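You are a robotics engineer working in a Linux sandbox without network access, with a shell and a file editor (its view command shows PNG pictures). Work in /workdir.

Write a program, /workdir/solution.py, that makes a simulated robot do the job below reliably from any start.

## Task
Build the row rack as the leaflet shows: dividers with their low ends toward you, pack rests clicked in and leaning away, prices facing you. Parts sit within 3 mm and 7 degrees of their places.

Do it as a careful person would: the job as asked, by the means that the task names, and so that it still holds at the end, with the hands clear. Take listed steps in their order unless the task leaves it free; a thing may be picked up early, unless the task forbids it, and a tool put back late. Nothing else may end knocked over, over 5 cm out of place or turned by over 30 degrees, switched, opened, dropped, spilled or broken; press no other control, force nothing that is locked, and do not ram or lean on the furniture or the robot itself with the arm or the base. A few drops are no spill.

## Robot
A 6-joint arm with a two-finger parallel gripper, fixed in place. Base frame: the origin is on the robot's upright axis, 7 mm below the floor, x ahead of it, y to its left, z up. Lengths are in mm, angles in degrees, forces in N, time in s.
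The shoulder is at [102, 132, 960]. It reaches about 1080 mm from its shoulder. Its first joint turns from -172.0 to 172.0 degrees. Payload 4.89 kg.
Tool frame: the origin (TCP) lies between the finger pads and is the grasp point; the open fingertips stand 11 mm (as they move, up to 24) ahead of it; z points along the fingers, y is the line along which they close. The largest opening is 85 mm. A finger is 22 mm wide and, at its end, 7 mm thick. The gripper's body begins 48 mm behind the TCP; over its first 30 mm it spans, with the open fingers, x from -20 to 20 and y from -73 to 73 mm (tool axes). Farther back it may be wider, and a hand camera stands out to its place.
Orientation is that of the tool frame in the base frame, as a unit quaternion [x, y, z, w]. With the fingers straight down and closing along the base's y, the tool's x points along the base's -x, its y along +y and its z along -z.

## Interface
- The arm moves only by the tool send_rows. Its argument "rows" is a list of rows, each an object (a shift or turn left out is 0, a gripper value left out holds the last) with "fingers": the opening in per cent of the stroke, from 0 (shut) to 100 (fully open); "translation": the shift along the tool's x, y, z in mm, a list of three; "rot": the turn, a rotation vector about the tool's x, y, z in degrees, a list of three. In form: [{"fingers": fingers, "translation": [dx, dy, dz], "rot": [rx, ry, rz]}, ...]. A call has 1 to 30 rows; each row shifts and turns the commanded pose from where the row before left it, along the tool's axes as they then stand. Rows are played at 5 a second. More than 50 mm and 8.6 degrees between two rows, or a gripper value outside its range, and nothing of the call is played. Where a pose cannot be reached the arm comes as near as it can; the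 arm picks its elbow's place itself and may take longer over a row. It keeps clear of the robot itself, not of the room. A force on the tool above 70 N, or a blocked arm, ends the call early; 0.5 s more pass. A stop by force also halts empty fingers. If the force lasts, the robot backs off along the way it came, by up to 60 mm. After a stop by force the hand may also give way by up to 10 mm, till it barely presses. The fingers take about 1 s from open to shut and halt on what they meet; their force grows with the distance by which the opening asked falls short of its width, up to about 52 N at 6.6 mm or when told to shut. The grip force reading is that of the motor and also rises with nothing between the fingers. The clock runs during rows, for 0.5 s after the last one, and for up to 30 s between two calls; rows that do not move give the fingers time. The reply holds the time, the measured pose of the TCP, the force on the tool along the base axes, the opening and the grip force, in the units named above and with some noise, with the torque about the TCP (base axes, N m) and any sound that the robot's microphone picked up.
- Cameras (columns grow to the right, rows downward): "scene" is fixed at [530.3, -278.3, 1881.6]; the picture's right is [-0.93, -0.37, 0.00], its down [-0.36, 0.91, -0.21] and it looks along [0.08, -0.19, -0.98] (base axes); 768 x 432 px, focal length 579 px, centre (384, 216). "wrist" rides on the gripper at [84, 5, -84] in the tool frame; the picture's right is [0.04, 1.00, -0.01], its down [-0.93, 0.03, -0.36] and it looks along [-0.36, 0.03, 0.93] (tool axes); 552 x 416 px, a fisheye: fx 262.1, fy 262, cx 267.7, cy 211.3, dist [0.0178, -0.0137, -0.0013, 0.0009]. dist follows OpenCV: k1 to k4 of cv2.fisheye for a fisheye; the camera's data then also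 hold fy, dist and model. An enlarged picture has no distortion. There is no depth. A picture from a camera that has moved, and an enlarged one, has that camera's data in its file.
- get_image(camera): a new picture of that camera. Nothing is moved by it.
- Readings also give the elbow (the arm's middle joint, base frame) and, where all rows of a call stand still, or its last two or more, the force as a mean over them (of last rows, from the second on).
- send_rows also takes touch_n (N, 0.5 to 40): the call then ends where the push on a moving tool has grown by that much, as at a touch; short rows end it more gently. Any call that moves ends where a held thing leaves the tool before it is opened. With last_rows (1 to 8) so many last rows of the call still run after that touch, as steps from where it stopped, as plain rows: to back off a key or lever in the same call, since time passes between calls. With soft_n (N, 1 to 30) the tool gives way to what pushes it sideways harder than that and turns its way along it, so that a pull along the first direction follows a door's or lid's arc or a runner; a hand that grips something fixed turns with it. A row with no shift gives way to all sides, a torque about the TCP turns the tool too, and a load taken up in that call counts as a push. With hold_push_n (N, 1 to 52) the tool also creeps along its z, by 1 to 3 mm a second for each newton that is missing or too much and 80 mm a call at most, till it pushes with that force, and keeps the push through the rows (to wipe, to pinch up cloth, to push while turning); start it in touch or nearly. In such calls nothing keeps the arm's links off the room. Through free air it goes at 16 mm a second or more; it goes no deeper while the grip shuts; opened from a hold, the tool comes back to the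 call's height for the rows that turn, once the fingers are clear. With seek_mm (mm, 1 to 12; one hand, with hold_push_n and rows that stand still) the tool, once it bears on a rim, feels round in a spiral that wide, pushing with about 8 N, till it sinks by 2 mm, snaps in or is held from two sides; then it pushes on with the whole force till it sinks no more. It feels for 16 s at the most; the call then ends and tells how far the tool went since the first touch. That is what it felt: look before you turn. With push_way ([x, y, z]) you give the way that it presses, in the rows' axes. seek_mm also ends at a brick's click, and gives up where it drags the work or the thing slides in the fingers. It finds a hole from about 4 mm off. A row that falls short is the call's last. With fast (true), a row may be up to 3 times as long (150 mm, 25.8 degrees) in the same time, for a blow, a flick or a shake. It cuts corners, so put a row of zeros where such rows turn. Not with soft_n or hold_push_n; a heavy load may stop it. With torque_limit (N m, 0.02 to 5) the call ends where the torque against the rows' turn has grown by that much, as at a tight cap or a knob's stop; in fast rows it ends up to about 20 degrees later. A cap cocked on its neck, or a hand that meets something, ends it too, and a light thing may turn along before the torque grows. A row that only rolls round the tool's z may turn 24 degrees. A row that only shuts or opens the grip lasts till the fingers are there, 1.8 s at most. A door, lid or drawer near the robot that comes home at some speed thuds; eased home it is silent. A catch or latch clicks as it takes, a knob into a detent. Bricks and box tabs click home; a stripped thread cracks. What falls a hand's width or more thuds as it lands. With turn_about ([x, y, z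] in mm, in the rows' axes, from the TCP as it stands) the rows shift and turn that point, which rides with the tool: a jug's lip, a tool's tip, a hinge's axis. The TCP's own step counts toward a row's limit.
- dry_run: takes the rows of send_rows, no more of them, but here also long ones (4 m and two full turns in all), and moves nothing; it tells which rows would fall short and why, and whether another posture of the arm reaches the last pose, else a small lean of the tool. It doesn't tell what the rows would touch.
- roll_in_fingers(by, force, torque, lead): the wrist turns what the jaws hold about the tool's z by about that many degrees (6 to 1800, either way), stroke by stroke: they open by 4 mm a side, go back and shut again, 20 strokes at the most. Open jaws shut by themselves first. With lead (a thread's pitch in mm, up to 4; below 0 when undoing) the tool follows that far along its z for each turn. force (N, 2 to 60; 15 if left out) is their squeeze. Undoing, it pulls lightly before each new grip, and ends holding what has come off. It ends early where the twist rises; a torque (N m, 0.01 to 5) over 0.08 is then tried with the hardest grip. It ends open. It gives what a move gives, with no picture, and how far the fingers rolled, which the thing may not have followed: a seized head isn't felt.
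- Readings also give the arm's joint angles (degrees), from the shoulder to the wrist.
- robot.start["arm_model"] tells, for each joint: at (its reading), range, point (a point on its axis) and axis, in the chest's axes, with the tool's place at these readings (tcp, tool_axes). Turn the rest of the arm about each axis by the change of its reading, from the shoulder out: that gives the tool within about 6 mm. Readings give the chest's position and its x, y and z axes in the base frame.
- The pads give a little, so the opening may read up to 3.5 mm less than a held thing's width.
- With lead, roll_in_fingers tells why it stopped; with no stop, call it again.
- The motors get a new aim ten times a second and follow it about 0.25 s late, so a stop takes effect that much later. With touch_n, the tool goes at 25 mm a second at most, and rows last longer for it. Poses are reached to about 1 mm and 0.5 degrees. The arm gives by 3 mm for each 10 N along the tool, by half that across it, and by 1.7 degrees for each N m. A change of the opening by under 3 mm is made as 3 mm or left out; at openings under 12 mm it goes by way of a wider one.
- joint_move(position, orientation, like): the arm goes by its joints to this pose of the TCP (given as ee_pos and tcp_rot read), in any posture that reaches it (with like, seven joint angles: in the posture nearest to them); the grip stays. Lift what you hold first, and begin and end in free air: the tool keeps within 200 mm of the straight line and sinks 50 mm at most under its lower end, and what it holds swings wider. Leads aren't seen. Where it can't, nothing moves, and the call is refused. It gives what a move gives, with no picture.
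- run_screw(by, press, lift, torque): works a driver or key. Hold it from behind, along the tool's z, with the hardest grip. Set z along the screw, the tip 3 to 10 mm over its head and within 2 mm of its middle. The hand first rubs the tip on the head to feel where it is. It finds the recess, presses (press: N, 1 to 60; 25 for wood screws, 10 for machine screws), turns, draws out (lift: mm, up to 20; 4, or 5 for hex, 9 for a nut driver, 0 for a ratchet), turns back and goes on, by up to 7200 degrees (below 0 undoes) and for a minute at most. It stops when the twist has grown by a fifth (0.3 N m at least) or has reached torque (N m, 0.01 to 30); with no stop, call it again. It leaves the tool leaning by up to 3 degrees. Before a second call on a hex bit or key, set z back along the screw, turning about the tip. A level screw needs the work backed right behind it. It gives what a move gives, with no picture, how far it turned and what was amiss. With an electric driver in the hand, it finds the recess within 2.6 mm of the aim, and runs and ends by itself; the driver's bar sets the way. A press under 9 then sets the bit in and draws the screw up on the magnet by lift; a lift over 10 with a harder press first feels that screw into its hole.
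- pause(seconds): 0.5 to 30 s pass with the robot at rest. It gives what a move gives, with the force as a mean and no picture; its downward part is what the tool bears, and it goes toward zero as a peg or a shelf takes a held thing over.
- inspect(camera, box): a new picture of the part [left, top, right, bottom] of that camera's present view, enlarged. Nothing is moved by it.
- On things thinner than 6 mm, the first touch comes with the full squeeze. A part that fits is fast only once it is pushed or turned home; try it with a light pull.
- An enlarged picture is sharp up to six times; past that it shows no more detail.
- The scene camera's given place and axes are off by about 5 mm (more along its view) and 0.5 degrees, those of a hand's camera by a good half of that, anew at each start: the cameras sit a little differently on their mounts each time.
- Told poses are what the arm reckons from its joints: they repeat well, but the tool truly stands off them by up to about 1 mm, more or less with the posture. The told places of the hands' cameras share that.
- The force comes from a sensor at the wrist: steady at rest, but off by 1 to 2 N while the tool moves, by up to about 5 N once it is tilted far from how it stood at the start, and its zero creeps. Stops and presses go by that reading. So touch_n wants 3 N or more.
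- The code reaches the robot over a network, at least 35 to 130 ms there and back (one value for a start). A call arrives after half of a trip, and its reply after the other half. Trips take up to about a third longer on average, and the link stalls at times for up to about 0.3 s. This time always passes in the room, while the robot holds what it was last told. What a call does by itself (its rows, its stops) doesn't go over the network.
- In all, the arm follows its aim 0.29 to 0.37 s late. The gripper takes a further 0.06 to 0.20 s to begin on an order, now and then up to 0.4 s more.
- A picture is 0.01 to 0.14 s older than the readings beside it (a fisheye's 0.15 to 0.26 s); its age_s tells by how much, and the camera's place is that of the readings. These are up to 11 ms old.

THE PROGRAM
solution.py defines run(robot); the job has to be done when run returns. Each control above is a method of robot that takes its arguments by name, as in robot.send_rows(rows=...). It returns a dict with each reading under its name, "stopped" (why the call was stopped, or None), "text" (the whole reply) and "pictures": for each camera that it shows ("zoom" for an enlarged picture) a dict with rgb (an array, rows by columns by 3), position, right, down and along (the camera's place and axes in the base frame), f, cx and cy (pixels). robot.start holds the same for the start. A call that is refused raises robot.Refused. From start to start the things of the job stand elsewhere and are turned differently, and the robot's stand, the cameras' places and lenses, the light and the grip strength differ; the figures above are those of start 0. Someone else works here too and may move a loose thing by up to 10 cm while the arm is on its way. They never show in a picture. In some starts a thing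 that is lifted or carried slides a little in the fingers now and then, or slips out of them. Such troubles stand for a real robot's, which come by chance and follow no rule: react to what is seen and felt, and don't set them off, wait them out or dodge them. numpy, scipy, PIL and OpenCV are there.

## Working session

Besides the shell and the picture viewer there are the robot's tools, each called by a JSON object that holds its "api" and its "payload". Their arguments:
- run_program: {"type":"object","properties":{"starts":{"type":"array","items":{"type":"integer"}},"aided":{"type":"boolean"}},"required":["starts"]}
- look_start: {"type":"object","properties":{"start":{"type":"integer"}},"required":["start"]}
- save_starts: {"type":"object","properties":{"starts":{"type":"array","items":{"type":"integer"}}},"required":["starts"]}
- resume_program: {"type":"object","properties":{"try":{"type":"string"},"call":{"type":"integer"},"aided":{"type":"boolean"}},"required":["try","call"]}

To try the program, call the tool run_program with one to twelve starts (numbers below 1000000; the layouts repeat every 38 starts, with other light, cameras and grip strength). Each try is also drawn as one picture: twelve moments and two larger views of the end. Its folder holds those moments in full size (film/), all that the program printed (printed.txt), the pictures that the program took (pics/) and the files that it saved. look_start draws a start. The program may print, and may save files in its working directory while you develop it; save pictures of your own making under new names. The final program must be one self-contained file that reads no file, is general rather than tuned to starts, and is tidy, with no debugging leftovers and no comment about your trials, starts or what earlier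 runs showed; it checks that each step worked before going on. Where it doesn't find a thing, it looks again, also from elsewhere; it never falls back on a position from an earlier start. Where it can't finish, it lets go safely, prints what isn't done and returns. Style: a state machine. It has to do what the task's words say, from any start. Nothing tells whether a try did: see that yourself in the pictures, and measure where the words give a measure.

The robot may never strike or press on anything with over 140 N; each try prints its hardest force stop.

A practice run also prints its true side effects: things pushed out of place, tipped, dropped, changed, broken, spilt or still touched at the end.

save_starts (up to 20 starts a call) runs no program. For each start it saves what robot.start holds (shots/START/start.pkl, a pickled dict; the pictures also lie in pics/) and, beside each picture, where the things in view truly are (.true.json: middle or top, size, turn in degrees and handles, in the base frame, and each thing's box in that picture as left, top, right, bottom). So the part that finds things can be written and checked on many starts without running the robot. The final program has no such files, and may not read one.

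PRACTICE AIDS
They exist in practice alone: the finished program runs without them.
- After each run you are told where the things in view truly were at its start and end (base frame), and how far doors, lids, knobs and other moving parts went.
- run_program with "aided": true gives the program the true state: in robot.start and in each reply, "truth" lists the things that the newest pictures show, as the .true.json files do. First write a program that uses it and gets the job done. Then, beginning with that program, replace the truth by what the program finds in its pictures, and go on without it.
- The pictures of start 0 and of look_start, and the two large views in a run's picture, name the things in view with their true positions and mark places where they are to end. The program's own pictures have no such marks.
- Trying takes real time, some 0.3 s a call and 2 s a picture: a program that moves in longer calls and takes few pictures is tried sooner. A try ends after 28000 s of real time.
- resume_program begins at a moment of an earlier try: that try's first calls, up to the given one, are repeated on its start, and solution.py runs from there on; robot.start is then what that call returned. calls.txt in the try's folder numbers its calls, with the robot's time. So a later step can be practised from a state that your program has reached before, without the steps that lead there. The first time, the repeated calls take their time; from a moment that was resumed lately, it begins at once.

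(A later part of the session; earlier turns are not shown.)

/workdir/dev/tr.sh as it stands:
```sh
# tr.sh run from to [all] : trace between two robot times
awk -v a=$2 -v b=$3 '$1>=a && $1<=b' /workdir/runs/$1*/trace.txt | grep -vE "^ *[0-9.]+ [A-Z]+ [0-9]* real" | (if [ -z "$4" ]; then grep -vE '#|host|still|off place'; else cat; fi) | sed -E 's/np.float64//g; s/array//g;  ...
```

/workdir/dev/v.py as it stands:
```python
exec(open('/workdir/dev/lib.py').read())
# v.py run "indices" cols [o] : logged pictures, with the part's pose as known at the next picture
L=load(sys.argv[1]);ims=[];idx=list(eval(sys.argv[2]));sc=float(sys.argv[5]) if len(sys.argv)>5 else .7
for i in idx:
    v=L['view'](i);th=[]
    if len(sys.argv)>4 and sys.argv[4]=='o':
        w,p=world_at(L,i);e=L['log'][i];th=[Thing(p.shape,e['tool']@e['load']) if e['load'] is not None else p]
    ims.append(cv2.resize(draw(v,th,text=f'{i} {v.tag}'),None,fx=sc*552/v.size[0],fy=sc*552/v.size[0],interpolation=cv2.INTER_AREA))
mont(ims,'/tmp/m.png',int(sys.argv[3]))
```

View /tmp/m.png

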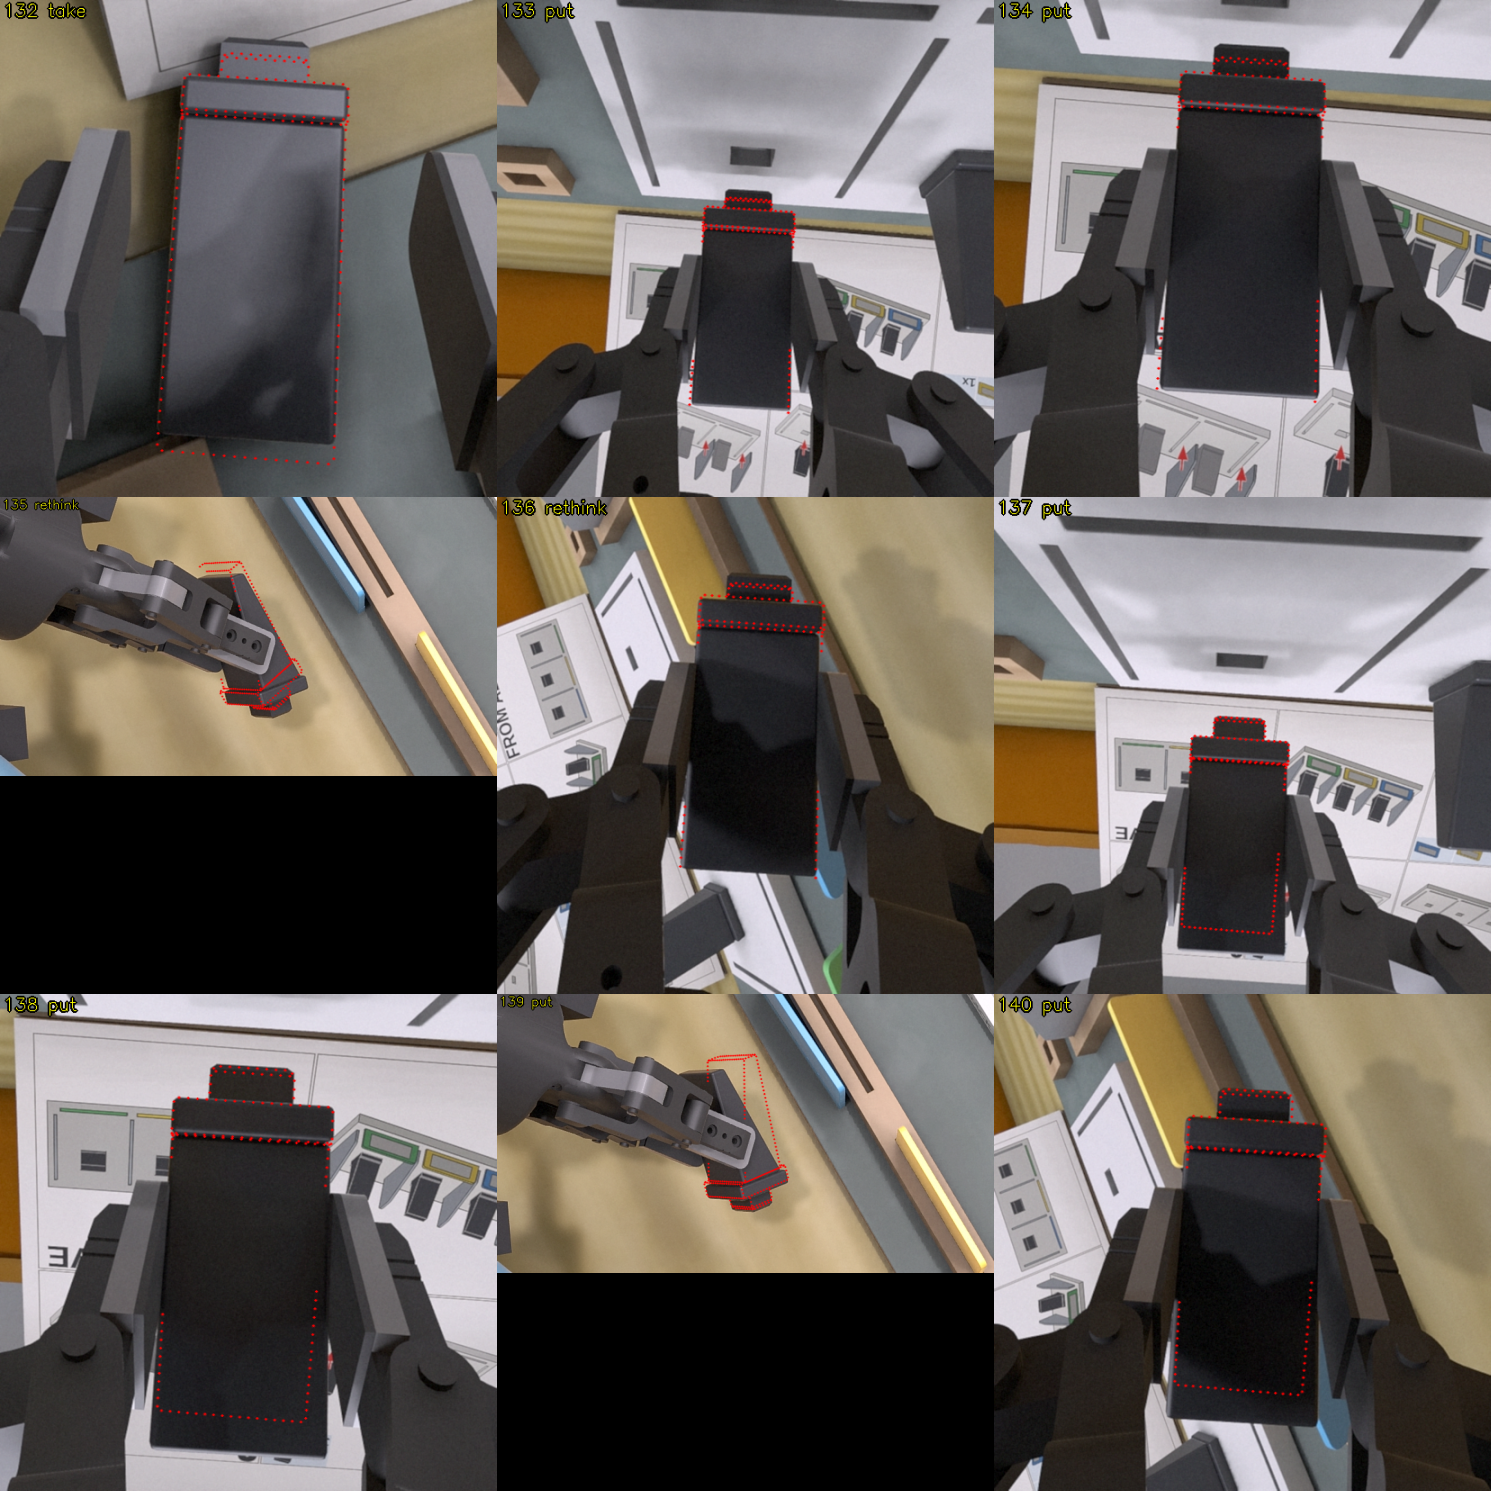

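```bash
cd /workdir && cat src/65_find.py src/67_track.py
```

```text
# --------------------------------------------------------------------------- finding the leaflet and the parts

SEEN, SURE = 0.5, 0.68   # shares of its edges that show where a part may be, and where it surely is
BASELINE = 35.0          # between pictures that are compared for heights
COARSE, FINE = (5, 4, 3, 2, 1.5, 1), (2, 2, 1.5, 1)

Match = collections.namedtuple("Match", "score T views", defaults=(0.0, None, ()))
Relief = collections.namedtuple("Relief", "view points")


def scene_tiles(mover, eyes):
    """Sharp pictures of the whole table from the scene camera, with the arm out of the way."""
    mover.park()
    return [eyes.zoom("scene", apply(mover.world.board.T, block(x, y, 540, 320, [TABLE_TOP])))
            for x in (-200, 340) for y in (-250, 70)]


def relief_round(mover, eyes, spot):
    """A wide wrist picture round a spot, with the points in space that two more from a little aside bring out."""
    here, triple = mover.arm.aim, [eyes.zoom("wrist", spot + disc(300, 100))]
    for aside in BASELINE * mover.world.board.T[:3, :2].T:
        goals = np.array([shift(*aside) @ here, shift(*-aside) @ here])
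        mover.travel(goals[np.argsort(-mover.kinematics.solve(goals)[1])])
        triple.append(eyes.zoom("wrist", spot + disc(300, 100)))
    return Relief(triple[0], triangulate(mover.world, *triple))


def overviews(mover, eyes, yaw):
    """Reliefs that together show all of the table more than once."""
    world, reliefs = mover.world, []
    for row, y in enumerate((-300, -130, 40)):
        for x in range(-300, 501, 200)[::(-1) ** row]:
            spot = world.on_board(x, y, MAT_TOP)[:3, 3]
            with contextlib.suppress(Stuck):
                mover.look_at(spot, 330, like=from_above(world, spot, 330, yaw))
                reliefs.append(relief_round(mover, eyes, spot))
    if len(reliefs) < 9:
        raise Stuck("too little of the table can be looked at")
    return reliefs


def place_leaflet(world, views):
    """Finds the leaflet: the stretch of paper that leans somewhere behind the board."""
    stand, along = world.on_board(*LEAFLET_FOOT) @ turn(X * LEAFLET_SLOPE), np.arange(-500, 500, 2)
    strip = apply(stand, grid(along, range(25, 45, 4), [0]))
    paper = np.cumsum(resemblance(views, paperiness, strip).reshape(len(along), -1).mean(axis=1) - 0.45)
    right = np.argmax(paper - np.minimum.accumulate(paper))
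    left, right = along[np.argmin(paper[:right + 1])], along[right]
    size, T = (right - left) / LEAFLET_SIZE[0], stand @ shift((left + right) / 2)
    if not 0.75 < size < 1.3:
        raise Trouble("the leaflet is not to be seen")
    sheet, cameras = leaflet_shape(LEAFLET_SIZE[0], size, 2), [view.camera for view in views]
    x = fit(views, sheet, lambda v: (T @ twist(v) @ np.diag([*[1 + v[6]] * 3, 1]), cameras),
            (10, 10, 10, 0.3, 0.3, 0.3, 0.03), (20, 16, 12, 9, 6, 4, 3), white=True)
    world.leaflet = Thing(leaflet_shape(LEAFLET_SIZE[0], size * (1 + x[6])), T @ twist(x))


def read_leaflet(world, views):
    """The colours of the fences that the leaflet draws, from left to right."""
    sheet, colours = world.leaflet, []
    to_paper = -34 * sheet.T[:3, 1]
    for spots in DRAWN_FENCES:
        patches = [apply(sheet.T, sheet.shape.scale * (grid(range(-11, 12), range(-8, 9), [0]) + at)) for at in spots]
        tones = [chroma(view.colours(patch)).mean() - chroma(view.colours(patch + to_paper)).mean()
                 for view in views for patch in patches if view.shows(np.vstack([patch, patch + to_paper])).all()]
        colours.append(complex(np.median(np.real(tones or 0)), np.median(np.imag(tones or 0))))
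    if min(map(abs, colours)) < 0.03 or min(abs(np.angle(a / b)) for a, b in itertools.combinations(colours, 2)) < 0.5:
        raise Trouble("the colours on the leaflet can't be told apart")
    return colours


def best_of(matches):
    return max(matches, key=lambda match: match.score, default=Match())


def collides(world, part, points):
    """Whether points of a part reach through the leaflet, or lie where another part already is."""
    distances = {other: other.shape.distance(apply(inverse(other.T), points)) for other in world.things(part)}
    taken = any(distance.clip(0).mean() < 4 for other, distance in distances.items() if other in world.parts)
    return taken or distances[world.leaflet].min() < -6


def best_match(views, world, part, guesses):
    """How well the pictures bear out the best of some guesses at a part's pose, and that pose made exact."""
    shape, others = part.shape, world.things(part)
    inner = 0.8 * shape.points[::4] + 0.2 * shape.points.mean(axis=0)

    def match(T, reaches):
        near = clearest(views, apply(T, shape.middle), 7)
        T = refine(near, shape, T, (5, 5, 5, 8, 8, 8), reaches, others)
        if collides(world, part, apply(T, inner)):
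            return Match(0.0, T, near)
        coloured = ramp(resemblance(near, part.likeness, apply(T, inner), others).mean(), 0, 0.35)
        if part.kind.name != "fence":   # in the shade, grey takes on the colour of what is near
            coloured = max(coloured, 0.88)
        shares = [view.shows(apply(T, part.kind.bulk[::3]) + Z, others).mean() for view in near]
        twice_in_sight = ramp(sorted([0, 0, *shares])[-2], 0.2, 0.5)
        return Match(support(near, shape, T, others) * coloured * twice_in_sight, T, near)

    best = best_of(match(T, reaches) for T in guesses for reaches in (COARSE, FINE))
    for _ in range(2):
        if 0.3 < best.score < 0.88:   # the fit may have caught an edge next to the right one
            sights = [unit(apply(best.T, shape.middle) - view.eye) for view in best.views[:3]]
            steps = np.vstack([2.5 * best.T[:3, :3].T, 4 * np.array(sights)])
            best = best_of([best, *(match(shift(*step) @ best.T, FINE) for step in (*steps, *-steps))])
    return best


def standing_guesses(views, world, part, spots, yaws):
    """The likeliest upright poses of a plate round about some spots of the board."""
    poses = [world.on_board(0, 0, MAT_TOP + 1.5) @ turn(Z * yaw) for yaw in yaws]
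    offsets = world.scale * spots @ world.board.T[:3, :3].T
    views = clearest(views, poses[0][:3, 3] + offsets.mean(axis=0), 10)
    return [T for _, T in search(views, part.shape, part.likeness, poses, offsets, 2, world.things(part), 4)]


def likely_spots(views, world, part, points, count):
    """The middles of those clusters of raised points that are coloured most like a part."""
    points = points[np.unique(np.round(points / 4), axis=0, return_index=True)[1]]
    weights, spots = 0.05 + resemblance(views, part.likeness, points, world.things(part)), []
    near = KDTree(points).query_ball_point(points, part.shape.radius)
    while len(spots) < count and weights.any():
        cluster = max(near, key=lambda members: weights[members].sum())
        spots.append(np.average(points[cluster], axis=0, weights=weights[cluster]))
        weights[cluster] = 0
    return spots


def lying_guesses(views, world, part, spots, rises):
    """The likeliest poses of a part that lies about some spots, on the ground there or raised off it."""
    offsets = (world.ground(spots) + np.outer(rises, Z)[:, None]).reshape(-1, 3)
    lying = [turn(Z * yaw) @ T for yaw in range(0, 360, 8) for T in part.kind.lying]
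    hits = [hit for some in np.array_split(offsets, len(offsets) // 12000 + 1)
            for hit in search(views, part.shape, part.likeness, lying, some, 3, world.things(part), 8)]
    return [T for _, T in sorted(hits, key=lambda hit: -hit[0])[:8]]


def bands(views, world, part, T):
    """The colours across the front of a fence at pose T, and which of them show, in each picture that faces it."""
    band = apply(T, world.scale * grid(range(-29, 30), [-PLATE / 2], range(20, 26))).reshape(59, -1, 3)
    facing = [view for view in views if unit(part.middle - view.eye) @ T[:3, 1] > 0.2]
    return [(view.colours(band), view.shows(band, world.things(part))) for view in facing]


def label_evidence(fronts):
    """How much whiter than coloured a fence's front shows."""
    return sum(np.mean(shown * (1 - 2 * ramp(np.abs(chroma(rgb)), 0.17, 0.3))) for rgb, shown in fronts)


def figure_evidence(fronts):
    """How much more print a fence's label shows on its right than on its left."""
    total = 0.0
    for rgb, shown in fronts:
        strokes = np.abs(rgb[2:] - rgb[:-2])
        left, right = strokes[:17].mean(), strokes[-17:].mean()
        total += ramp(shown.mean(), 0.85, 1) * (right - left) / (right + left + 1)
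    return total


def turn_by_price(views, world, part):
    """Settles which way round and up a fence is: the white label is on its front, the price on the label's right."""
    round_about, upended = half_turn(Z, part.shape.middle), half_turn(Y, part.shape.middle)
    front, back = (label_evidence(bands(views, world, part, T)) for T in (part.T, part.T @ round_about))
    if front - back + 0.5 * part.price_seen < 0:
        part.T = part.T @ round_about
    upright = figure_evidence(bands(views, world, part, part.T))
    if upright < -0.5:
        part.T = part.T @ upended
    part.price_seen |= abs(upright) > 0.5


def take_stock(views, world, raised):
    """Looks for each part where such parts are laid out; those that aren't seen there keep no pose."""
    def adopt(part, guesses):
        match = best_match(views, world, part, guesses)
        part.T = match.T if match.score > SEEN else None

    rests, dividers, fences = (list(same) for _, same in itertools.groupby(world.parts, lambda part: part.kind))
    for part, at in zip(dividers, DIVIDER_HOLDERS):
        in_slot = [world.on_board(*at, HOLDER_FLOOR) @ turn(Z * yaw) @ turn(X * lean)
                   for yaw in (-90, 90) for lean in (-4, 0, 4)]
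        spots = grid(range(-30, 31, 2), range(-24, 25, 2), [0]) + (*at, 0)
        adopt(part, in_slot + standing_guesses(views, world, part, spots, [*range(-111, -68, 3), *range(69, 112, 3)]))
    for part in fences:
        adopt(part, standing_guesses(views, world, part, grid(range(-170, 171, 2), range(-190, -100, 2), [0]),
                                     range(-24, 25, 3)))
    spots = likely_spots(views, world, rests[0], unexplained(world, raised), 6)
    found = [best_match(views, world, rests[0], lying_guesses(clearest(views, spot, 5), world, rests[0],
                                                              spot + disc(30, 3), (-4, 0, 4, 9, 14))) for spot in spots]
    for part in rests:
        adopt(part, [match.T for match in found if match.score > SEEN])


# --------------------------------------------------------------------------- keeping track of things

def views_of(mover, eyes, points, distance, margin, count, **wishes):
    """Wrist pictures of some points from several sides."""
    views = []
    for _ in range(count):
        mover.look_at((points.min(axis=0) + points.max(axis=0)) / 2, distance, views, **wishes)
        views.append(eyes.zoom("wrist", points, margin))
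    return views


def track_host(views, mover, host, radius):
    """Updates the pose of the base or the board, and of what is fitted; tells whether it was seen within a radius."""
    world, white = mover.world, host is mover.world.base
    others = world.things(host) + ([Thing(mover.load.shape, mover.arm.tool @ mover.load.T)] if mover.load else [])
    turned = [host.T @ turn(Z * yaw) for yaw in 1.5 * np.arange(-(radius // 6), radius // 6 + 1)]
    guesses = search(views, host.shape, anything, turned, disc(radius, 2.5), 2.5, others, 2, 180)
    fits = [refine(views, host.shape, T, (3, 3, 0.05, 0.02, 0.02, 1), (3, 2, 1.5, 1, 0.7), others, white)
            for T in (host.T, *(T for _, T in guesses))]
    scores = [support(views, host.shape, T, others, white) for T in fits]
    if max(scores) < 0.45:
        return False
    clearly_moved = max(scores) > scores[0] + 0.06   # a picture may show none of the edges that fix it lengthwise
    world.move(host, fits[np.argmax(scores) if clearly_moved else 0])
    return True


def find_hosts(mover, eyes):
    """Finds the board and the base anew after one of them has been moved."""
    world = mover.world
    views = views_of(mover, eyes, world.base.corners, 360, 120, 3)
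    if not (track_host(views, mover, world.board, 120) and track_host(views, mover, world.base, 120)):
        raise Trouble("the base is no longer to be seen")


def nearby_guesses(views, world, part, T):
    """The likeliest poses of a part near one, or near its look-alikes."""
    middle, guesses = apply(T, part.shape.middle), [T]
    offsets = np.vstack([disc(16, 2) + Z * rise for rise in (-6, -3, 0, 3, 6)])
    for start in T @ part.kind.look_alikes:
        poses = [turn_about(rotvec, middle) @ start for rotvec in grid((-8, 0, 8), (-8, 0, 8), range(-12, 13, 4))]
        guesses += [T for _, T in search(views, part.shape, part.likeness, poses, offsets, 2, world.things(part), 3)]
    return guesses


def look_closely(mover, eyes, part, guess):
    """Matches a part to pictures from near by, about where it is guessed to be."""
    facing = None if part.kind.name == "pack rest" else -guess[:3, 1]
    views = views_of(mover, eyes, apply(guess, part.shape.corners), 200, 35, 3, facing=facing, but=part)
    return best_match(views, mover.world, part, nearby_guesses(views, mover.world, part, guess))


def tumbled_guesses(views, world, part, spot):
    """The likeliest poses of a part that stands or leans near a spot, in any way."""
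    poses = [pose(rotation) @ shift(*-part.shape.middle) for rotation in Rotation.random(3000, 1).as_matrix()]
    poses += [turn(Z * yaw) @ shift(*-part.shape.middle) for yaw in range(0, 360, 8)]
    spots = np.vstack([spot + disc(30, 5) + Z * rise for rise in range(-24, 9, 8)])
    return [T for _, T in search(clearest(views, spot, 3), part.shape, part.likeness, poses, spots, 5,
                                 world.things(part), 12, 36)]


def candidates(world, part, reliefs, area):
    """The likeliest poses of a lost part in wide pictures of an area."""
    views, chosen = [relief.view for relief in reliefs], []
    raised = unexplained(world, np.vstack([relief.points for relief in reliefs]))
    guesses = [[T] for T in lying_guesses(views, world, part, area, [0])]
    guesses += [tumbled_guesses(views, world, part, spot) for spot in likely_spots(views, world, part, raised, 3)]
    for match in sorted((best_match(views, world, part, some) for some in guesses), key=lambda match: -match.score):
        if match.score > 0.7 * SEEN and all(max(gap(match.T, T)) > 10 for T in chosen):
            chosen.append(match.T)
    return chosen[:4]


def candidates_near(mover, eyes, part, spot):
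    spot, reliefs = mover.world.ground(spot[None])[0], []
    for _ in range(3):
        mover.look_at(spot, 300, [relief.view for relief in reliefs], like=from_above(mover.world, spot, 300, 0))
        reliefs.append(relief_round(mover, eyes, spot))
    return candidates(mover.world, part, reliefs, spot + disc(170, 3))


def candidates_anywhere(mover, eyes, part):
    table = apply(mover.world.board.T, grid(*(np.arange(low, high, 3) for low, high in zip(*TABLE)), [TABLE_TOP]))
    table = table[~mover.world.leaflet.hides(eyes.scene_camera[:3, 3], table)]
    return candidates(mover.world, part, overviews(mover, eyes, 5 * part.tries), table)
```

```bash
cd /workdir && cat src/40_kit.py
```

```text
# --------------------------------------------------------------------------- the kit
# Sizes at scale 1. The base's and the board's frames lie at the middle of the base's top as the kit is laid out:
# x to the right, y away from the builder. A part's frame lies at the middle of its foot, with z up when it is fitted.

PITCH = 101.15
PLATE = 3.9
SLOT_DEPTH = 10.0
MAT_TOP, TABLE_TOP, HOLDER_TOP, HOLDER_FLOOR = -17.0, -26.0, -4.8, -14.3
DIVIDER_SLOTS = [((i - 1.5) * PITCH, 3.25) for i in range(4)]
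FENCE_SLOTS = [((i - 1) * PITCH, -51.75) for i in range(3)]
SOCKETS = [((i - 1) * PITCH, 18.5) for i in range(3)]
REST_HOLDERS = [(233.7, -152.5), (233.7, 62.0), (-233.7, 62.0)]
DIVIDER_HOLDERS = [(side * 233.7 + step, -61.9) for side in (-1, 1) for step in (-23.85, 23.85)]
FENCE_HOLDERS = [((i - 1) * 119.2, -143.3) for i in range(3)]
TABLE = (-470.0, -420.0), (700.0, 270.0)
LEAFLET_FOOT, LEAFLET_SLOPE, LEAFLET_SIZE = (0.0, 135.0, -20.0), 60.0, (420.0, 305.0)
DRAWN_FENCES = [[(x + 32.2 * i, 69 - 8 * i, 0) for x in (-173.5, -39.5)] for i in range(3)]   # in its last drawings


def base_shape(scale):
    holes = [(DIVIDER_SLOTS, 4.4, 95.7), (FENCE_SLOTS, 88.6, 4.4), (SOCKETS, 19.4, 13.5)]
    return Shape([block(0, 0, 324.4, 126.2, (MAT_TOP, 0))],
                 [rim(*at, length, width, 0) for places, length, width in holes for at in places], 3.0, scale)


def board_shape(scale):
    solids = [block(0, -33.5, 591, 295.6, (TABLE_TOP, MAT_TOP)), block(*FENCE_HOLDERS[1], 352.4, 21, (MAT_TOP, -2.2))]
    solids += [block(side * 233.7, -61.9, 76.3, 114.1, (MAT_TOP, -1.1)) for side in (-1, 1)]
    solids += [block(*at, 42, 34.2, (MAT_TOP, HOLDER_TOP)) for at in REST_HOLDERS]
    return Shape(solids, [rim(*at, 19.6, 13.8, HOLDER_TOP) for at in REST_HOLDERS], 4.0, scale)


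def leaflet_shape(width, scale, backing=40.0):
    return Shape([block(0, LEAFLET_SIZE[1] / 2, width, LEAFLET_SIZE[1], (-backing, 0))], (), 6.0, scale)


def plate_shape(corners, scale):
    return Shape([[(x, y, z) for x, z in rounded(corners) for y in (-PLATE / 2, PLATE / 2)]], (), 2.5, scale)


def brightness(rgb):
    return ramp(rgb.min(axis=-1), 60, 170)


def anything(rgb):
    return np.full(rgb.shape[:-1], UNSEEN)


def chroma(rgb):
    """Colour without brightness, as a complex number: the angle is the hue, the size the saturation."""
    return rgb @ np.exp(2j * np.pi * np.arange(3) / 3) / (rgb.max(axis=-1) + 12)


def paperiness(rgb):
    return ramp(rgb.min(axis=-1), 40, 80) * ramp(np.abs(chroma(rgb)), 0.16, 0.08)


def greyness(rgb):
    """Grey, but neither glaring white like the base nor greenish like the board."""
    colour = chroma(rgb)
    green = np.real(colour / np.exp(2.4j))
    return ramp(rgb.min(axis=-1), 240, 200) * ramp(np.abs(colour), 0.3, 0.15) * ramp(green, 0.09, 0.045)


def blackness(rgb):
    return ramp(rgb.max(axis=-1), 150, 50) * greyness(rgb)


def hue_likeness(colour):
    return lambda rgb: ramp(np.abs(np.angle(chroma(rgb) / colour, deg=True)), 48, 18) * ramp(np.abs(chroma(rgb)), 0.15, 0.35)


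class Kind:
    """A kind of part: its shape, the ways it lies on a flat top, and the ways to grip it."""

    def __init__(self, name, shape, arm):
        self.name, self.shape, self.arm = name, shape, arm
        self.probes = np.vstack([shape.corners, shape.points[::6]])
        box = zip(shape.corners.min(axis=0), shape.corners.max(axis=0))
        lattice = grid(*(np.linspace(low, high, int((high - low) / 4.5) + 2) for low, high in box))
        self.bulk = np.vstack([shape.corners, lattice[shape.distance(lattice) < 0.1]])
        self.centre = self.bulk.mean(axis=0)
        self.grips, self.widths, self.costs, self.by_edges = np.zeros((0, 4, 4)), np.zeros(0), np.zeros(0), np.zeros(0, bool)
        self.lying = []
        self.look_alikes = [np.eye(4)]   # turned like this, the part looks much the same

    def lies_on(self, *sides):
        """Notes the poses in which the part lies on those faces of its hull that look most nearly to the sides."""
        faces = ConvexHull(self.shape.corners).equations
        for side in sides:
            down = faces[np.argmax(faces[:, :3] @ side), :3]
            T = inverse(frame(unit(np.cross(down, Z if abs(down[2]) < 0.9 else Y)), -down, self.shape.middle))
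            self.lying.append(shift(z=-apply(T, self.shape.corners)[:, 2].min()) @ T)

    def lies(self, T):
        """Whether a part at pose T lies rather than stands."""
        return max((T @ inverse(lying))[2, 2] for lying in self.lying) > 0.8

    def add_grips(self, closing, width, way, anchors, depths, swing, cost=0.0, by_edges=False):
        """Adds grips that come in along a way, or swung off it, and reach some depth past an anchor point."""
        scale = self.shape.scale
        hand, pad = self.arm.hand(scale * width + CLEARANCE), grid(range(-10, 11, 2), [0], range(-30, 0))
        found = []
        for anchor, depth, angle, side in itertools.product(anchors, depths, range(-swing, swing + 1, 8), (-1, 1)):
            z, tilt = apply(turn(closing * angle), unit(way)), np.radians(abs(angle))
            tip = scale * np.array(anchor) + z * (scale * depth - PAD / 2 * np.sin(tilt)) / np.cos(tilt)
            if by_edges:   # only the foremost corners of the pads touch the part
                tip = scale * np.array(anchor) + way * depth + np.cross(closing, z) * np.sign(angle) * PAD / 2
            at_tip = frame(np.cross(side * closing, z), z, tip)
            grip = at_tip @ shift(z=-tip_ahead(scale * width))
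            area = 2 * np.sum(self.shape.distance(apply(at_tip, pad)) < 0)
            if (by_edges or area >= 100) and hand.shape.distance(apply(inverse(grip), self.probes)).min() > 2:
                found.append((grip, scale * width, cost + 40 * ramp(area, 420, 60) ** 2, by_edges))
        old = (self.grips, self.widths, self.costs, self.by_edges)
        self.grips, self.widths, self.costs, self.by_edges = (np.concatenate(pair) for pair in zip(old, zip(*found)))


def rest_kind(scale, arm):
    """A wedge that leans toward +y, on a foot with a tenon under it."""
    wedge = [(x, y, z) for x in (-16.75, 16.75) for y, z in ((-11.8, 17.6), (11.8, 17.6), (14.8, 78.3), (6.9, 78.3))]
    tenon = np.vstack([block(0, 0, 19, 13.3, (1.9, 10)), block(0, 0, 17, 11.3, [0.4])])
    kind = Kind("pack rest", Shape([wedge, block(0, 0, 33.6, 29.8, (10, 17.6)), tenon], (), 2.0, scale), arm)
    front, back = unit((0, -0.94, 0.33)), unit((0, 1, 0.02))
    kind.lies_on(front, back, X, -X)
    kind.look_alikes.append(half_turn((0, 0.15, 1), (0, -2.5, 0)))
    for way in (front, back):
        kind.add_grips(X, 33.6, way, [(0, 2.5, 38), (0, 4.5, 47)], (6.5, 4), 72)
        kind.add_grips(X, 33.6, way, [(0, 0, 16), (0, 1.5, 28)], (7, 3, 0, -3, -6), 56, 5)
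    kind.add_grips(X, 33.6, -Z, [(0, 4, 55)], (13,), 40)
    for way in (X, -X):
        kind.add_grips(unit((0, 1, -0.16)), 20, way, [(0, 3.8, 46)], (10,), 64, 40)
    return kind


def divider_kind(scale, arm):
    """A plate whose low end is at -x."""
    outline = [(-47.6, 0, 0), (47.6, 0, 0), (47.6, 71, 7.5), (19, 71, 15), (-47.6, 33.8, 3.5)]
    kind = Kind("divider", plate_shape(outline, scale), arm)
    kind.lies_on(Y, -Y)
    kind.look_alikes += [turn(Z * 180), half_turn((1, 0, 0.26), (-47.6, 0, 15.8))]
    kind.add_grips(Y, PLATE, -Z, [(-8, 0, 42), (8, 0, 50), (28, 0, 56)], (11, 4), 56)
    kind.add_grips(Y, PLATE, Z, [(0, 0, 12), (28, 0, 12)], (9,), 48, 15)
    kind.add_grips(Y, PLATE, X, [(-36, 0, 13)], (10, 4), 56, 15)
    kind.add_grips(Y, PLATE, -X, [(36, 0, 13), (36, 0, 54)], (10, 4), 56, 15)
    for way in (Y, -Y):
        kind.add_grips(Z, 71, way, [(31, 0, 35.5)], (1.2,), 48, 40, True)
    return kind


def fence_kind(scale, arm):
    """A plate whose price is on the face at -y."""
    kind = Kind("fence", plate_shape([(-43.6, 0, 0), (43.6, 0, 0), (43.6, 44, 5), (-43.6, 44, 5)], scale), arm)
    kind.lies_on(Y, -Y)
    kind.add_grips(Y, PLATE, -Z, [(0, 0, 33)], (10, 4), 48)
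    kind.add_grips(Y, PLATE, -Z, [(-26, 0, 33), (26, 0, 33)], (10, 4), 56, 8)
    for side in (-1, 1):
        kind.add_grips(Y, PLATE, -side * X, [(32 * side, 0, 12), (32 * side, 0, 31)], (10, 4), 56, 15)
    for way in (Y, -Y):
        kind.add_grips(Z, 44, way, [(-27, 0, 22), (27, 0, 22)], (1.2,), 48, 40, True)
    return kind
```

```bash
cd /workdir && python dev/v.py 040_start114031 "164,165,166,185,186,187,209,210,211" 3; sh dev/tr.sh 040_start114031 1000 1330 a | grep -v match | cut -c1-190; sh dev/tr.sh 040_start114031 464 745 a | grep -v match | cut -c1-190
```

```text
1000.9 drag (4, ([115.9, 124.2, 37.9]), ([125.9, 119.2, 36.2]), (-0.0)) 73.2s
1037.7 #566 17 {'touch_n': 4} F [-1.5 -0.4 1.5] o 16.0 st 13: the force on the tool c 
1040.9 #567 12 {'hold_push_n': 7} F [-3.1 4.1 8.6] o 16.3 
1051.9 drag (3, ([119.7, 125.3, 37.6]), ([124.7, 120.3, 36.5]), (-0.0)) 69.2s
1090.5 #580 18 {'touch_n': 4} F [-1.6 -0.1 1.2] o 16.3 st 15: the force on the tool c 
1093.2 #581 10 {'hold_push_n': 7} F [-2.4 2.2 6.5] o 16.3 
1104.2 drag (3, ([124.1, 126.4, 37.3]), ([124.1, 121.4, 36.3]), (-6.0)) 71.1s
1141.1 #594 17 {'touch_n': 4} F [-1.1 -0.3 1.9] o 16.3 st 12: the force on the tool c 
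1143.9 #595 10 {'hold_push_n': 7} F [-0.8 -0. 6.8] o 16.3 
1154.9 drag (3, ([123.9, 126.3, 37.4]), ([123.9, 121.3, 36.8]), (6.0)) 68.1s
1197.1 #609 18 {'touch_n': 4} F [-0.7 -0.4 2.4] o 16.3 st 14: the force on the tool c 
1199.9 #610 10 {'hold_push_n': 7} F [0.7 0. 6.4] o 16.3 
1212.7 drag (3, ([124.1, 126.9, 36.4]), ([124.1, 121.9, 36.4]), (-6.0)) 69.3s
1253.8 #624 18 {'touch_n': 4} F [-1.5 -0.6 1.7] o 16.0 st 13: the force on the tool c 
1256.5 #625 10 {'hold_push_n': 7} F [-0.3 -0.4 7. ] o 16.0 
1267.5 drag (3, ([123.6, 127.1, 36.8]), ([123.6, 122.1, 36.5]), (-6.0)) 69.5s
1305.2 #638 18 {'touch_n': 4} F [-1.1 -0.7 1.5] o 16.0 st 13: the force on the tool c 
1307.9 #639 10 {'hold_push_n': 7} F [ 0.1 -0.9 6.8] o 16.0 
1318.9 drag (3, ([123.6, 127. , 36.8]), ([123.6, 122. , 36.4]), (-6.0)) 68.2s
 464.9 drag (32, ([-192.3, 41.2, 33.8]), ([-162.3, 101.2, 32.9]), (42.0)) 66.6s
 506.6 #332 17 {'touch_n': 4} F [-1.3 0.4 1.7] o 16.3 st 11: the force on the tool c 
 514.0 #333 30 {'hold_push_n': 7} F [-3.3 0.7 3.9] o 16.0 
 520.8 #334 30 {'hold_push_n': 7} F [-6.2 1.1 7.1] o 16.7 
 523.2 #335 8 {'hold_push_n': 7} F [-1.5 3.5 7.6] o 16.3 
 537.0 drag (46, ([-172.4, 100.4, 34.9]), ([-282.4, 125.4, 26.4]), (-36.0)) 106.1s
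 576.2 #348 18 {'touch_n': 4} F [-1.1 -0.5 1.4] o 16.0 st 13: the force on the tool c 
 583.0 #349 30 {'hold_push_n': 7} F [-0.1 1.4 6.1] o 16.3 
 589.7 #350 30 {'hold_push_n': 7} F [-1.1 -0.1 0.8] o 16.0 
 596.5 #351 30 {'hold_push_n': 7} F [0. 2.7 6.3] o 16.3 
 598.5 #352 6 {'hold_push_n': 7} F [-5.1 -1.1 7.2] o 16.3 
 675.3 drag (37, ([-179.4, 105.2, 35.2]), ([-234.4, 115.2, 31.4]), (-42.0)) 68.1s
 712.4 #401 18 {'touch_n': 4} F [-0.9 0. 1.7] o 15.6 st 13: the force on the tool c 
 719.1 #402 30 {'hold_push_n': 7} F [-3. -3.1 8.3] o 16.3 
 725.9 #403 30 {'hold_push_n': 7} F [-0.9 -1.5 5.4] o 16.0 
 730.3 #404 18 {'hold_push_n': 7} F [-1.2 0.1 1.2] o 15.6 
```

View /tmp/m.png

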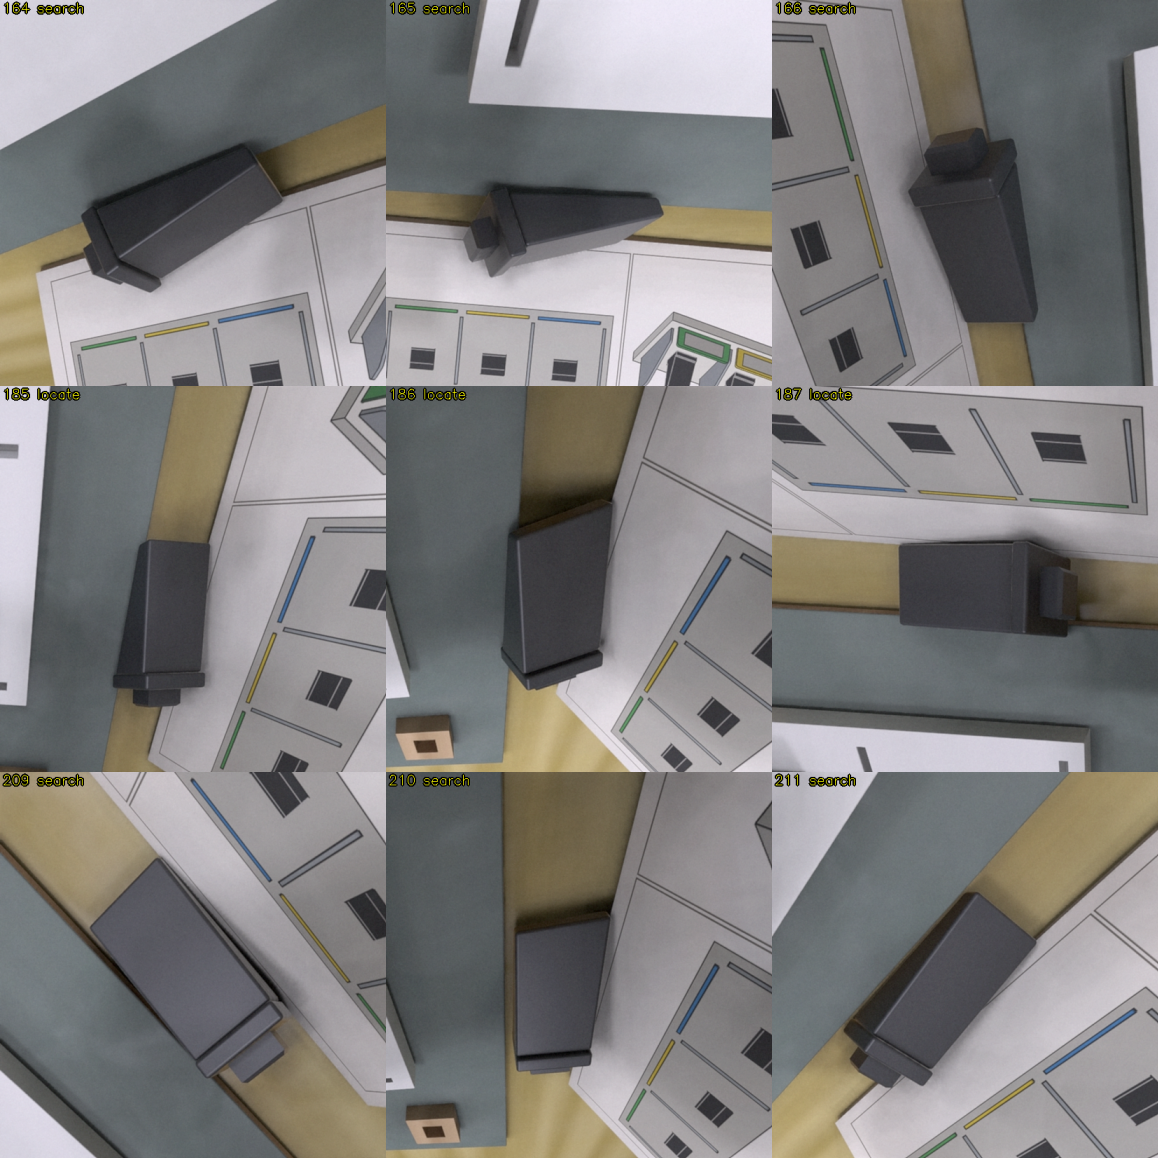

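```bash
cd /workdir && cat dev/t_drag.py dev/cases.py dev/rep.py; cat src/50_world.py
```

```text
exec(open('/workdir/dev/lib.py').read())
# t_drag.py run:first-index ...
ims=[]
for a in sys.argv[1:]:
    run,i=a.split(':');i=int(i);L=load(run);arm=L['arm'];w,p=world_at(L,i);vs=[L['view'](j) for j in range(i,i+3)]
    k=w.parts.index(p);w=world_at(L,i+3)[0] if i+3<len(L['log']) else w;p=w.parts[k];t=w.terrain(p);B=inverse(w.board.T)
    print(a,p.kind.name,len(p.kind.grips),'centre',apply(B@p.T,p.kind.centre),'normal',(B@p.T)[:3,1],'settle',gap(t.settled(p.kind,p.T),p.T))
    ims.append(cv2.resize(draw(vs[0],[p],gain=.7,text=a),(360,360)));n=0
    for rnd in range(3):
        if p.kind.name!='pack rest' and p.kind.lies(p.T):
            ly=t.settled(p.kind,p.T);p.T=ly if np.all(np.less(gap(ly,p.T),(3,5))) else p.T
        h=w.terrain().levels[0];c=t.cells(apply(t.into,p.middle));h=np.pad(h,120,mode='edge')[c[0]:c[0]+240,c[1]:c[1]+240]
        ims.append(cv2.resize(cv2.applyColorMap(np.clip((h.T[::-1]+30)*4,0,255).astype('u1'),cv2.COLORMAP_TURBO),(360,360),interpolation=0));n+=1
        t0=time.time();hop=plan_hop(arm,w,p);print('  hop %.0f'%hop.cost,hop.place and (p.kind.widths[hop.grip],hop.place.local[:3,3]),'%.0fs'%(time.time()-t0))
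        if hop.cost<=AWKWARD or not p.kind.lies(p.T): break
        t0=time.time();tr=plan_drag(arm,w,p,hop.cost-20);print('  drag',None if tr is None else (len(tr),(B@tr[0])[:3,3],(B@tr[-1])[:3,3],six(tr[-1]@inverse(tr[0]))[5]),'%.0fs'%(time.time()-t0),flush=True)
        if tr is None: break
        p.T=t.settled(p.kind,shift(z=20)@tr[-1]@inverse(tr[0])@p.T)
    ims+=[np.zeros((360,360,3),'u1')]*(3-n)
mont(ims,'/tmp/m.png',4)
exec(open('/workdir/dev/lib.py').read())
ims=[]
for a in sys.argv[1:]:
    run,i=a.split(':');i=int(i);L=load(run);w,p=world_at(L,i);k=w.parts.index(p);w=world_at(L,i+3)[0];p=w.parts[k];t=w.terrain();B=inverse(w.board.T)
    print(a,p.kind.name,'centre',apply(B@p.T,p.kind.centre).round(),'normal',(B@p.T)[:3,1])
    ims.append(cv2.resize(draw(L['view'](i),[p],gain=.7,text=a),(330,330)))
    h=t.levels[0];c=t.cells(apply(t.into,p.middle));h=np.pad(h,100,mode='edge')[c[0]:c[0]+200,c[1]:c[1]+200]
    ims.append(cv2.resize(cv2.applyColorMap(np.clip((h.T[::-1]+30)*4,0,255).astype('u1'),cv2.COLORMAP_TURBO),(330,330),interpolation=0))
mont(ims,'/tmp/m.png',4)
def rep(f,a,b):
    import glob
    f=glob.glob(f'/workdir/src/{f}*')[0] if f[0].isdigit() else f
    s=open(f).read();assert s.count(a)==1,(s.count(a),a);open(f,'w').write(s.replace(a,b))


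# --------------------------------------------------------------------------- what stands where

MARGINS = (0.0, 1.5, 3.0, 6.0, 9.0, 15.0)   # sideways clearances that are told apart
BODY_LEVEL = 3                              # the hand's body always keeps at least this one of them
LEDGE = 3.5                                 # a lying part doesn't slide up a step this high
TALLEST = 125.0                             # what has not been looked at is taken to be this high
BACK_WALL = 320.0                           # nothing goes farther back than the leaflet's top
HEADROOM, HEADROOM_FROM = 570.0, -60.0      # the arm stays this low over the back of the table


class Terrain:
    """The heights of all that stands on the table, mapped in the board's frame."""
    CELL, LOW, HIGH = 1.5, np.array([-720.0, -600.0]), np.array([840.0, 420.0])

    def __init__(self, board, table, things, clutter=()):
        self.into = inverse(board)
        heights = np.full(self.cells(self.HIGH) + 1, table, np.float32)
        clutter = apply(self.into, np.reshape(clutter, (-1, 3)))
        np.maximum.at(heights, tuple(self.cells(clutter).T), clutter[:, 2])
        heights = cv2.morphologyEx(cv2.dilate(heights, None), cv2.MORPH_CLOSE, np.ones((25, 25)))
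        heights[:, self.cells(np.array([0, BACK_WALL]))[1]:] = 2000
        for thing in things:
            for solid in thing.shape.solids:
                self.add(heights, apply(self.into @ thing.T, solid))
        self.levels = [cv2.dilate(heights, cv2.getStructuringElement(cv2.MORPH_ELLIPSE, (size, size)))
                       for size in (2 * int(margin / self.CELL) + 1 for margin in MARGINS)]
        reach = np.hypot(*np.mgrid[-5:6, -5:6]) * 8 * self.CELL
        self.for_links = ndimage.grey_dilation(self.levels[-1][::8, ::8], footprint=reach < LINK_RADIUS,
                                               structure=np.sqrt(np.maximum(LINK_RADIUS ** 2 - reach ** 2, 0)))

    def cells(self, points):
        return ((np.clip(points[..., :2], self.LOW, self.HIGH) - self.LOW) / self.CELL + 0.5).astype(int)

    def add(self, heights, corners):
        cells = self.cells(corners)
        low, high = cells.min(axis=0), cells.max(axis=0) + 1
        covered = np.zeros(high - low, np.uint8)
        cv2.fillConvexPoly(covered, cv2.convexHull((cells - low)[:, ::-1].astype(np.int32)), 1)
        inside = np.argwhere(covered) + low
        planes = ConvexHull(corners).equations
        planes = planes[planes[:, 2] > 0.15]
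        top = (-((inside * self.CELL + self.LOW) @ planes[:, :2].T + planes[:, 3]) / planes[:, 2]).min(axis=1)
        heights[tuple(inside.T)] = np.maximum(heights[tuple(inside.T)], top)

    def above(self, points, level=0):
        """How high points are over the heights within one of the margins."""
        points = apply(self.into, points)
        cells = self.cells(points)
        return points[..., 2] - self.levels[level][cells[..., 0], cells[..., 1]]

    def settled(self, kind, T):
        """The pose into which a lying part sinks and tips when it is pressed down at its centre."""
        centre, points = apply(T, kind.centre), apply(T, kind.bulk)
        above = self.above(points)
        ground = np.column_stack([(points - centre)[:, :2], -above])[above > -LEDGE]
        planes = ConvexHull(np.vstack([ground, block(0, 0, 9, 9, (-999, -998))])).equations
        *normal, offset = max(planes[planes[:, 2] > 1e-6], key=lambda plane: plane[3] / plane[2])
        return shift(z=-offset / normal[2]) @ turn_about(np.degrees(np.cross(Z, normal)), centre) @ T

    def clears_links(self, spheres):
        spheres = apply(self.into, spheres)
        cells = self.cells(spheres) // 8
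        low_enough = (spheres[..., 2] + LINK_RADIUS < HEADROOM) | (spheres[..., 1] + LINK_RADIUS < HEADROOM_FROM)
        return np.all(low_enough & (spheres[..., 2] > self.for_links[cells[..., 0], cells[..., 1]] + 5), axis=-1)

    def room(self, poses, hand):
        """The widest margin that the hand keeps at each pose; negative where it would hit something."""
        room, alive = np.full(len(poses), -1.0), np.arange(len(poses))
        for level, margin in enumerate(MARGINS):
            alive = alive[self.above(apply(poses[alive], hand.finger_points), level).min(axis=1) > 0]
            if level == 0 or level > BODY_LEVEL:
                alive = alive[self.above(apply(poses[alive], hand.body_points), max(level, BODY_LEVEL)).min(axis=1) > 2]
            room[alive] = margin
        return room


class Part(Thing):
    """A part of the kit; its pose is None while it is held or lost."""

    def __init__(self, kind, likeness, homes):
        super().__init__(kind.shape, None)
        self.kind, self.likeness, self.homes = kind, likeness, homes
        self.home = None          # the one of its homes that it has been seen to sit in
        self.last_spot = None     # where it was when it got lost
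        self.haunts = []          # poses to look at first if it is lost
        self.drag_aims = []       # poses that it was to be dragged to since it was last lifted
        self.clicked = False      # whether a pack rest has been pressed home where it now is
        self.price_seen = False   # whether a fence's price has shown which way round and up it is
        self.tries = 0            # takes, drags and mishaps
        self.blocked = 0          # how often no way was found to take it


class World:
    """All that is known of the table."""

    def __init__(self, base, scale):
        self.scale = scale
        self.base = Thing(base_shape(scale), base)
        self.board = Thing(board_shape(scale), levelled(base))
        self.leaflet = Thing(leaflet_shape(850, 1.08), self.on_board(*LEAFLET_FOOT) @ turn(X * LEAFLET_SLOPE))
        self.parts = []
        self.clutter = None   # points on things that don't belong to the kit, once they have been looked for

    def on_board(self, x, y, z):
        return self.board.T @ shift(*self.scale * np.array([x, y, z]))

    def on_base(self, x, y, z):
        return self.base.T @ shift(*self.scale * np.array([x, y, z]))

    def move(self, host, T):
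        """Notes a new pose of the board or the base, and of the parts that are fitted."""
        host.T = T
        for part in self.parts:
            part.T = part.home.T if part.home else part.T

    def ground(self, points):
        """The points on the table, the board or the base under some points; narrow gaps are bridged."""
        bare = Terrain(self.board.T, TABLE_TOP * self.scale, [self.board, self.base])
        return points - np.outer(bare.above(points, len(MARGINS) - 1), Z)

    def things(self, but=None):
        return [t for t in (self.board, self.base, self.leaflet, *self.parts) if t is not but and t.T is not None]

    def terrain(self, but=None):
        if self.clutter is None:
            return Terrain(self.board.T, TALLEST, [self.leaflet])
        return Terrain(self.board.T, TABLE_TOP * self.scale, self.things(but), self.clutter)


# --------------------------------------------------------------------------- getting about

LIFTS = (0, 25, 50, 80, 120, 170)   # how far the hand may rise at the beginning and sink at the end of a way
ARCHES = (0, 6, 12)                 # by how many degrees the shoulder may raise the arm in between


class Mover:
    """Takes the hand, and what it holds, clear of everything to a pose or to a place to look from."""

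    def __init__(self, arm, eyes):
        self.arm, self.eyes, self.kinematics = arm, eyes, arm.kinematics
        self.world = None
        self.load = None   # the held part, with its pose in the tool frame

    def swing(self, start, end, arch=0):
        """Poses, a row apart, by which the joints turn evenly from one pose to another."""
        def path(count):
            raised = np.outer(np.sin(np.linspace(0, np.pi, count)), (0, arch, 0, arch, 0, 0))
            return self.kinematics.forward(np.linspace(*self.kinematics.solve(np.array([start, end]))[0], count) - raised)

        poses = path(13)
        longest = np.max([np.divide(gap(a, b), (ROW_MM, ROW_DEG)) for a, b in zip(poses, poses[1:])])
        return list(path(int(12 * longest) + 2))

    def airy(self, poses, hand, terrain, height=15.0, least_spare=1.0):
        """At which poses the arm, the hand and its load are well clear of everything."""
        points = [hand.finger_points, hand.body_points]
        if self.load:
            points.append(apply(self.load.T, self.load.shape.points))
        q, spare = self.kinematics.solve(poses)
        clear = terrain.above(apply(poses, np.vstack(points)), len(MARGINS) - 1).min(axis=1) > height
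        return clear & (spare > least_spare) & terrain.clears_links(self.kinematics.spheres(q))

    def routes(self, start, goal, hand, terrain):
        """Clear ways up, across and down from one pose to another: those with ample room first, and of them the lowest."""
        spare = min(self.kinematics.solve(start[None])[1][0], 0) - 1.5
        lifts = sorted(itertools.product(LIFTS, LIFTS), key=sum)
        for height, arch, (first, last) in itertools.product((20 if self.load else 45, 10), ARCHES, lifts):
            needs = hand, terrain, height, spare
            up, over = shift(z=first) @ start, shift(z=last) @ goal
            if self.airy(np.array([up, over]), *needs).all():
                path = self.swing(up, over, arch)
                between = [blend(a, b, 0.5) for a, b in zip(path, path[1:])]
                if self.airy(np.array([*path, *between]), *needs).all():
                    rise = self.arm.steps(start, up, 25) + [up] if first else []
                    sink = [over] + self.arm.steps(over, goal, 25) if last else []
                    yield [*rise, *path[1:], *sink]

    def travel(self, goals, opening=None):
        """Goes to the first of the goals to which there is a way."""
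        hand = self.arm.hand(*sorted((self.arm.opening, opening or self.arm.opening)))
        terrain = self.world and self.world.terrain()
        for goal in goals:
            paths = self.routes(self.arm.aim, goal, hand, terrain) if terrain else [self.swing(self.arm.aim, goal)[1:]]
            path = next(filter(self.arm.can_follow, itertools.islice(paths, 12)), None)
            if path:
                self.arm.follow(path, opening, settle=3)
                self.arm.settle_aim()
                return
        raise Stuck("there is no clear way for the arm")

    def park(self):
        """Draws the arm back to where it leaves the scene camera the freest view of the table."""
        camera, origin = self.eyes.scene_camera, self.kinematics.origin
        if self.world:
            height, watched = self.world.board.T[2, 3] + 190, apply(self.world.board.T, disc(1, 0.25) * (450, 300, 0))
        else:
            height = self.arm.aim[2, 3]
            watched = camera[:3, 3] + camera[:3, 2] * (height - 300 - camera[2, 3]) / camera[2, 2] + disc(300, 75)
        ahead = heading(watched.mean(axis=0) - origin)
        poses = np.array([shift(*origin[:2], height) @ turn(Z * (ahead + aside)) @ frame(-X, -Z, X * radius)
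                          for aside in range(-30, 61, 10) for radius in (340, 400)])
        q, spare = self.kinematics.solve(poses)
        links = self.kinematics.spheres(q)[:, :, None] - camera[:3, 3]
        freedom = np.minimum(angle_between(links, watched - camera[:3, 3]), 10).mean(axis=(1, 2))
        order = np.argsort(1e-4 * np.abs(q - self.arm.joints).max(axis=1) - freedom * (spare > 0))
        self.travel(poses[order])

    def look_at(self, target, distance, earlier=(), like=None, facing=None, but=None):
        """Brings the wrist camera before a point: from a new side, near the tool pose like, or before a plate's face."""
        board, camera = self.world.board.T, self.arm.camera
        poses = []
        for yaw, lean, aside in itertools.product(range(0, 360, 15), (0, 18, 36), (-0.4, 0, 0.4)):
            T = board @ turn(Z * yaw) @ frame(X, -Z) @ turn(-Y * lean)
            poses.append(shift(*target - apply(T @ camera, distance * unit((aside, -0.25, 1)))) @ T)
        poses = np.array(poses)
        poses = poses[self.airy(poses, self.arm.hand(STROKE), self.world.terrain())]
        q, spare = self.kinematics.solve(poses)
        eyes = (poses @ camera)[:, :3, 3]
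        wish = self.kinematics.solve((self.arm.aim if like is None else like)[None])[0]
        cost = np.abs(q - wish).max(axis=1) + 0.2 * np.abs(q - wish).sum(axis=1) + 60 * ramp(spare, 8, 0)
        for view in earlier:
            cost += 400 * ramp(angle_between(eyes - target, view.eye - target), 40, 0)
        if facing is not None:
            before = unit(eyes - target) @ facing
            cost += 600 * ramp(np.abs(before) if earlier else before, 0.33, 0)
        probes = target + grid((-15, 15), (-15, 15), (0, 10))
        for thing in self.world.things(but):
            if thing in self.world.parts and np.linalg.norm(thing.middle - target) < 150:
                cost += [150 * thing.hides(eye, probes).mean() for eye in eyes]
        self.travel(poses[np.argsort(cost)[:6]], None if self.load else STROKE)
```

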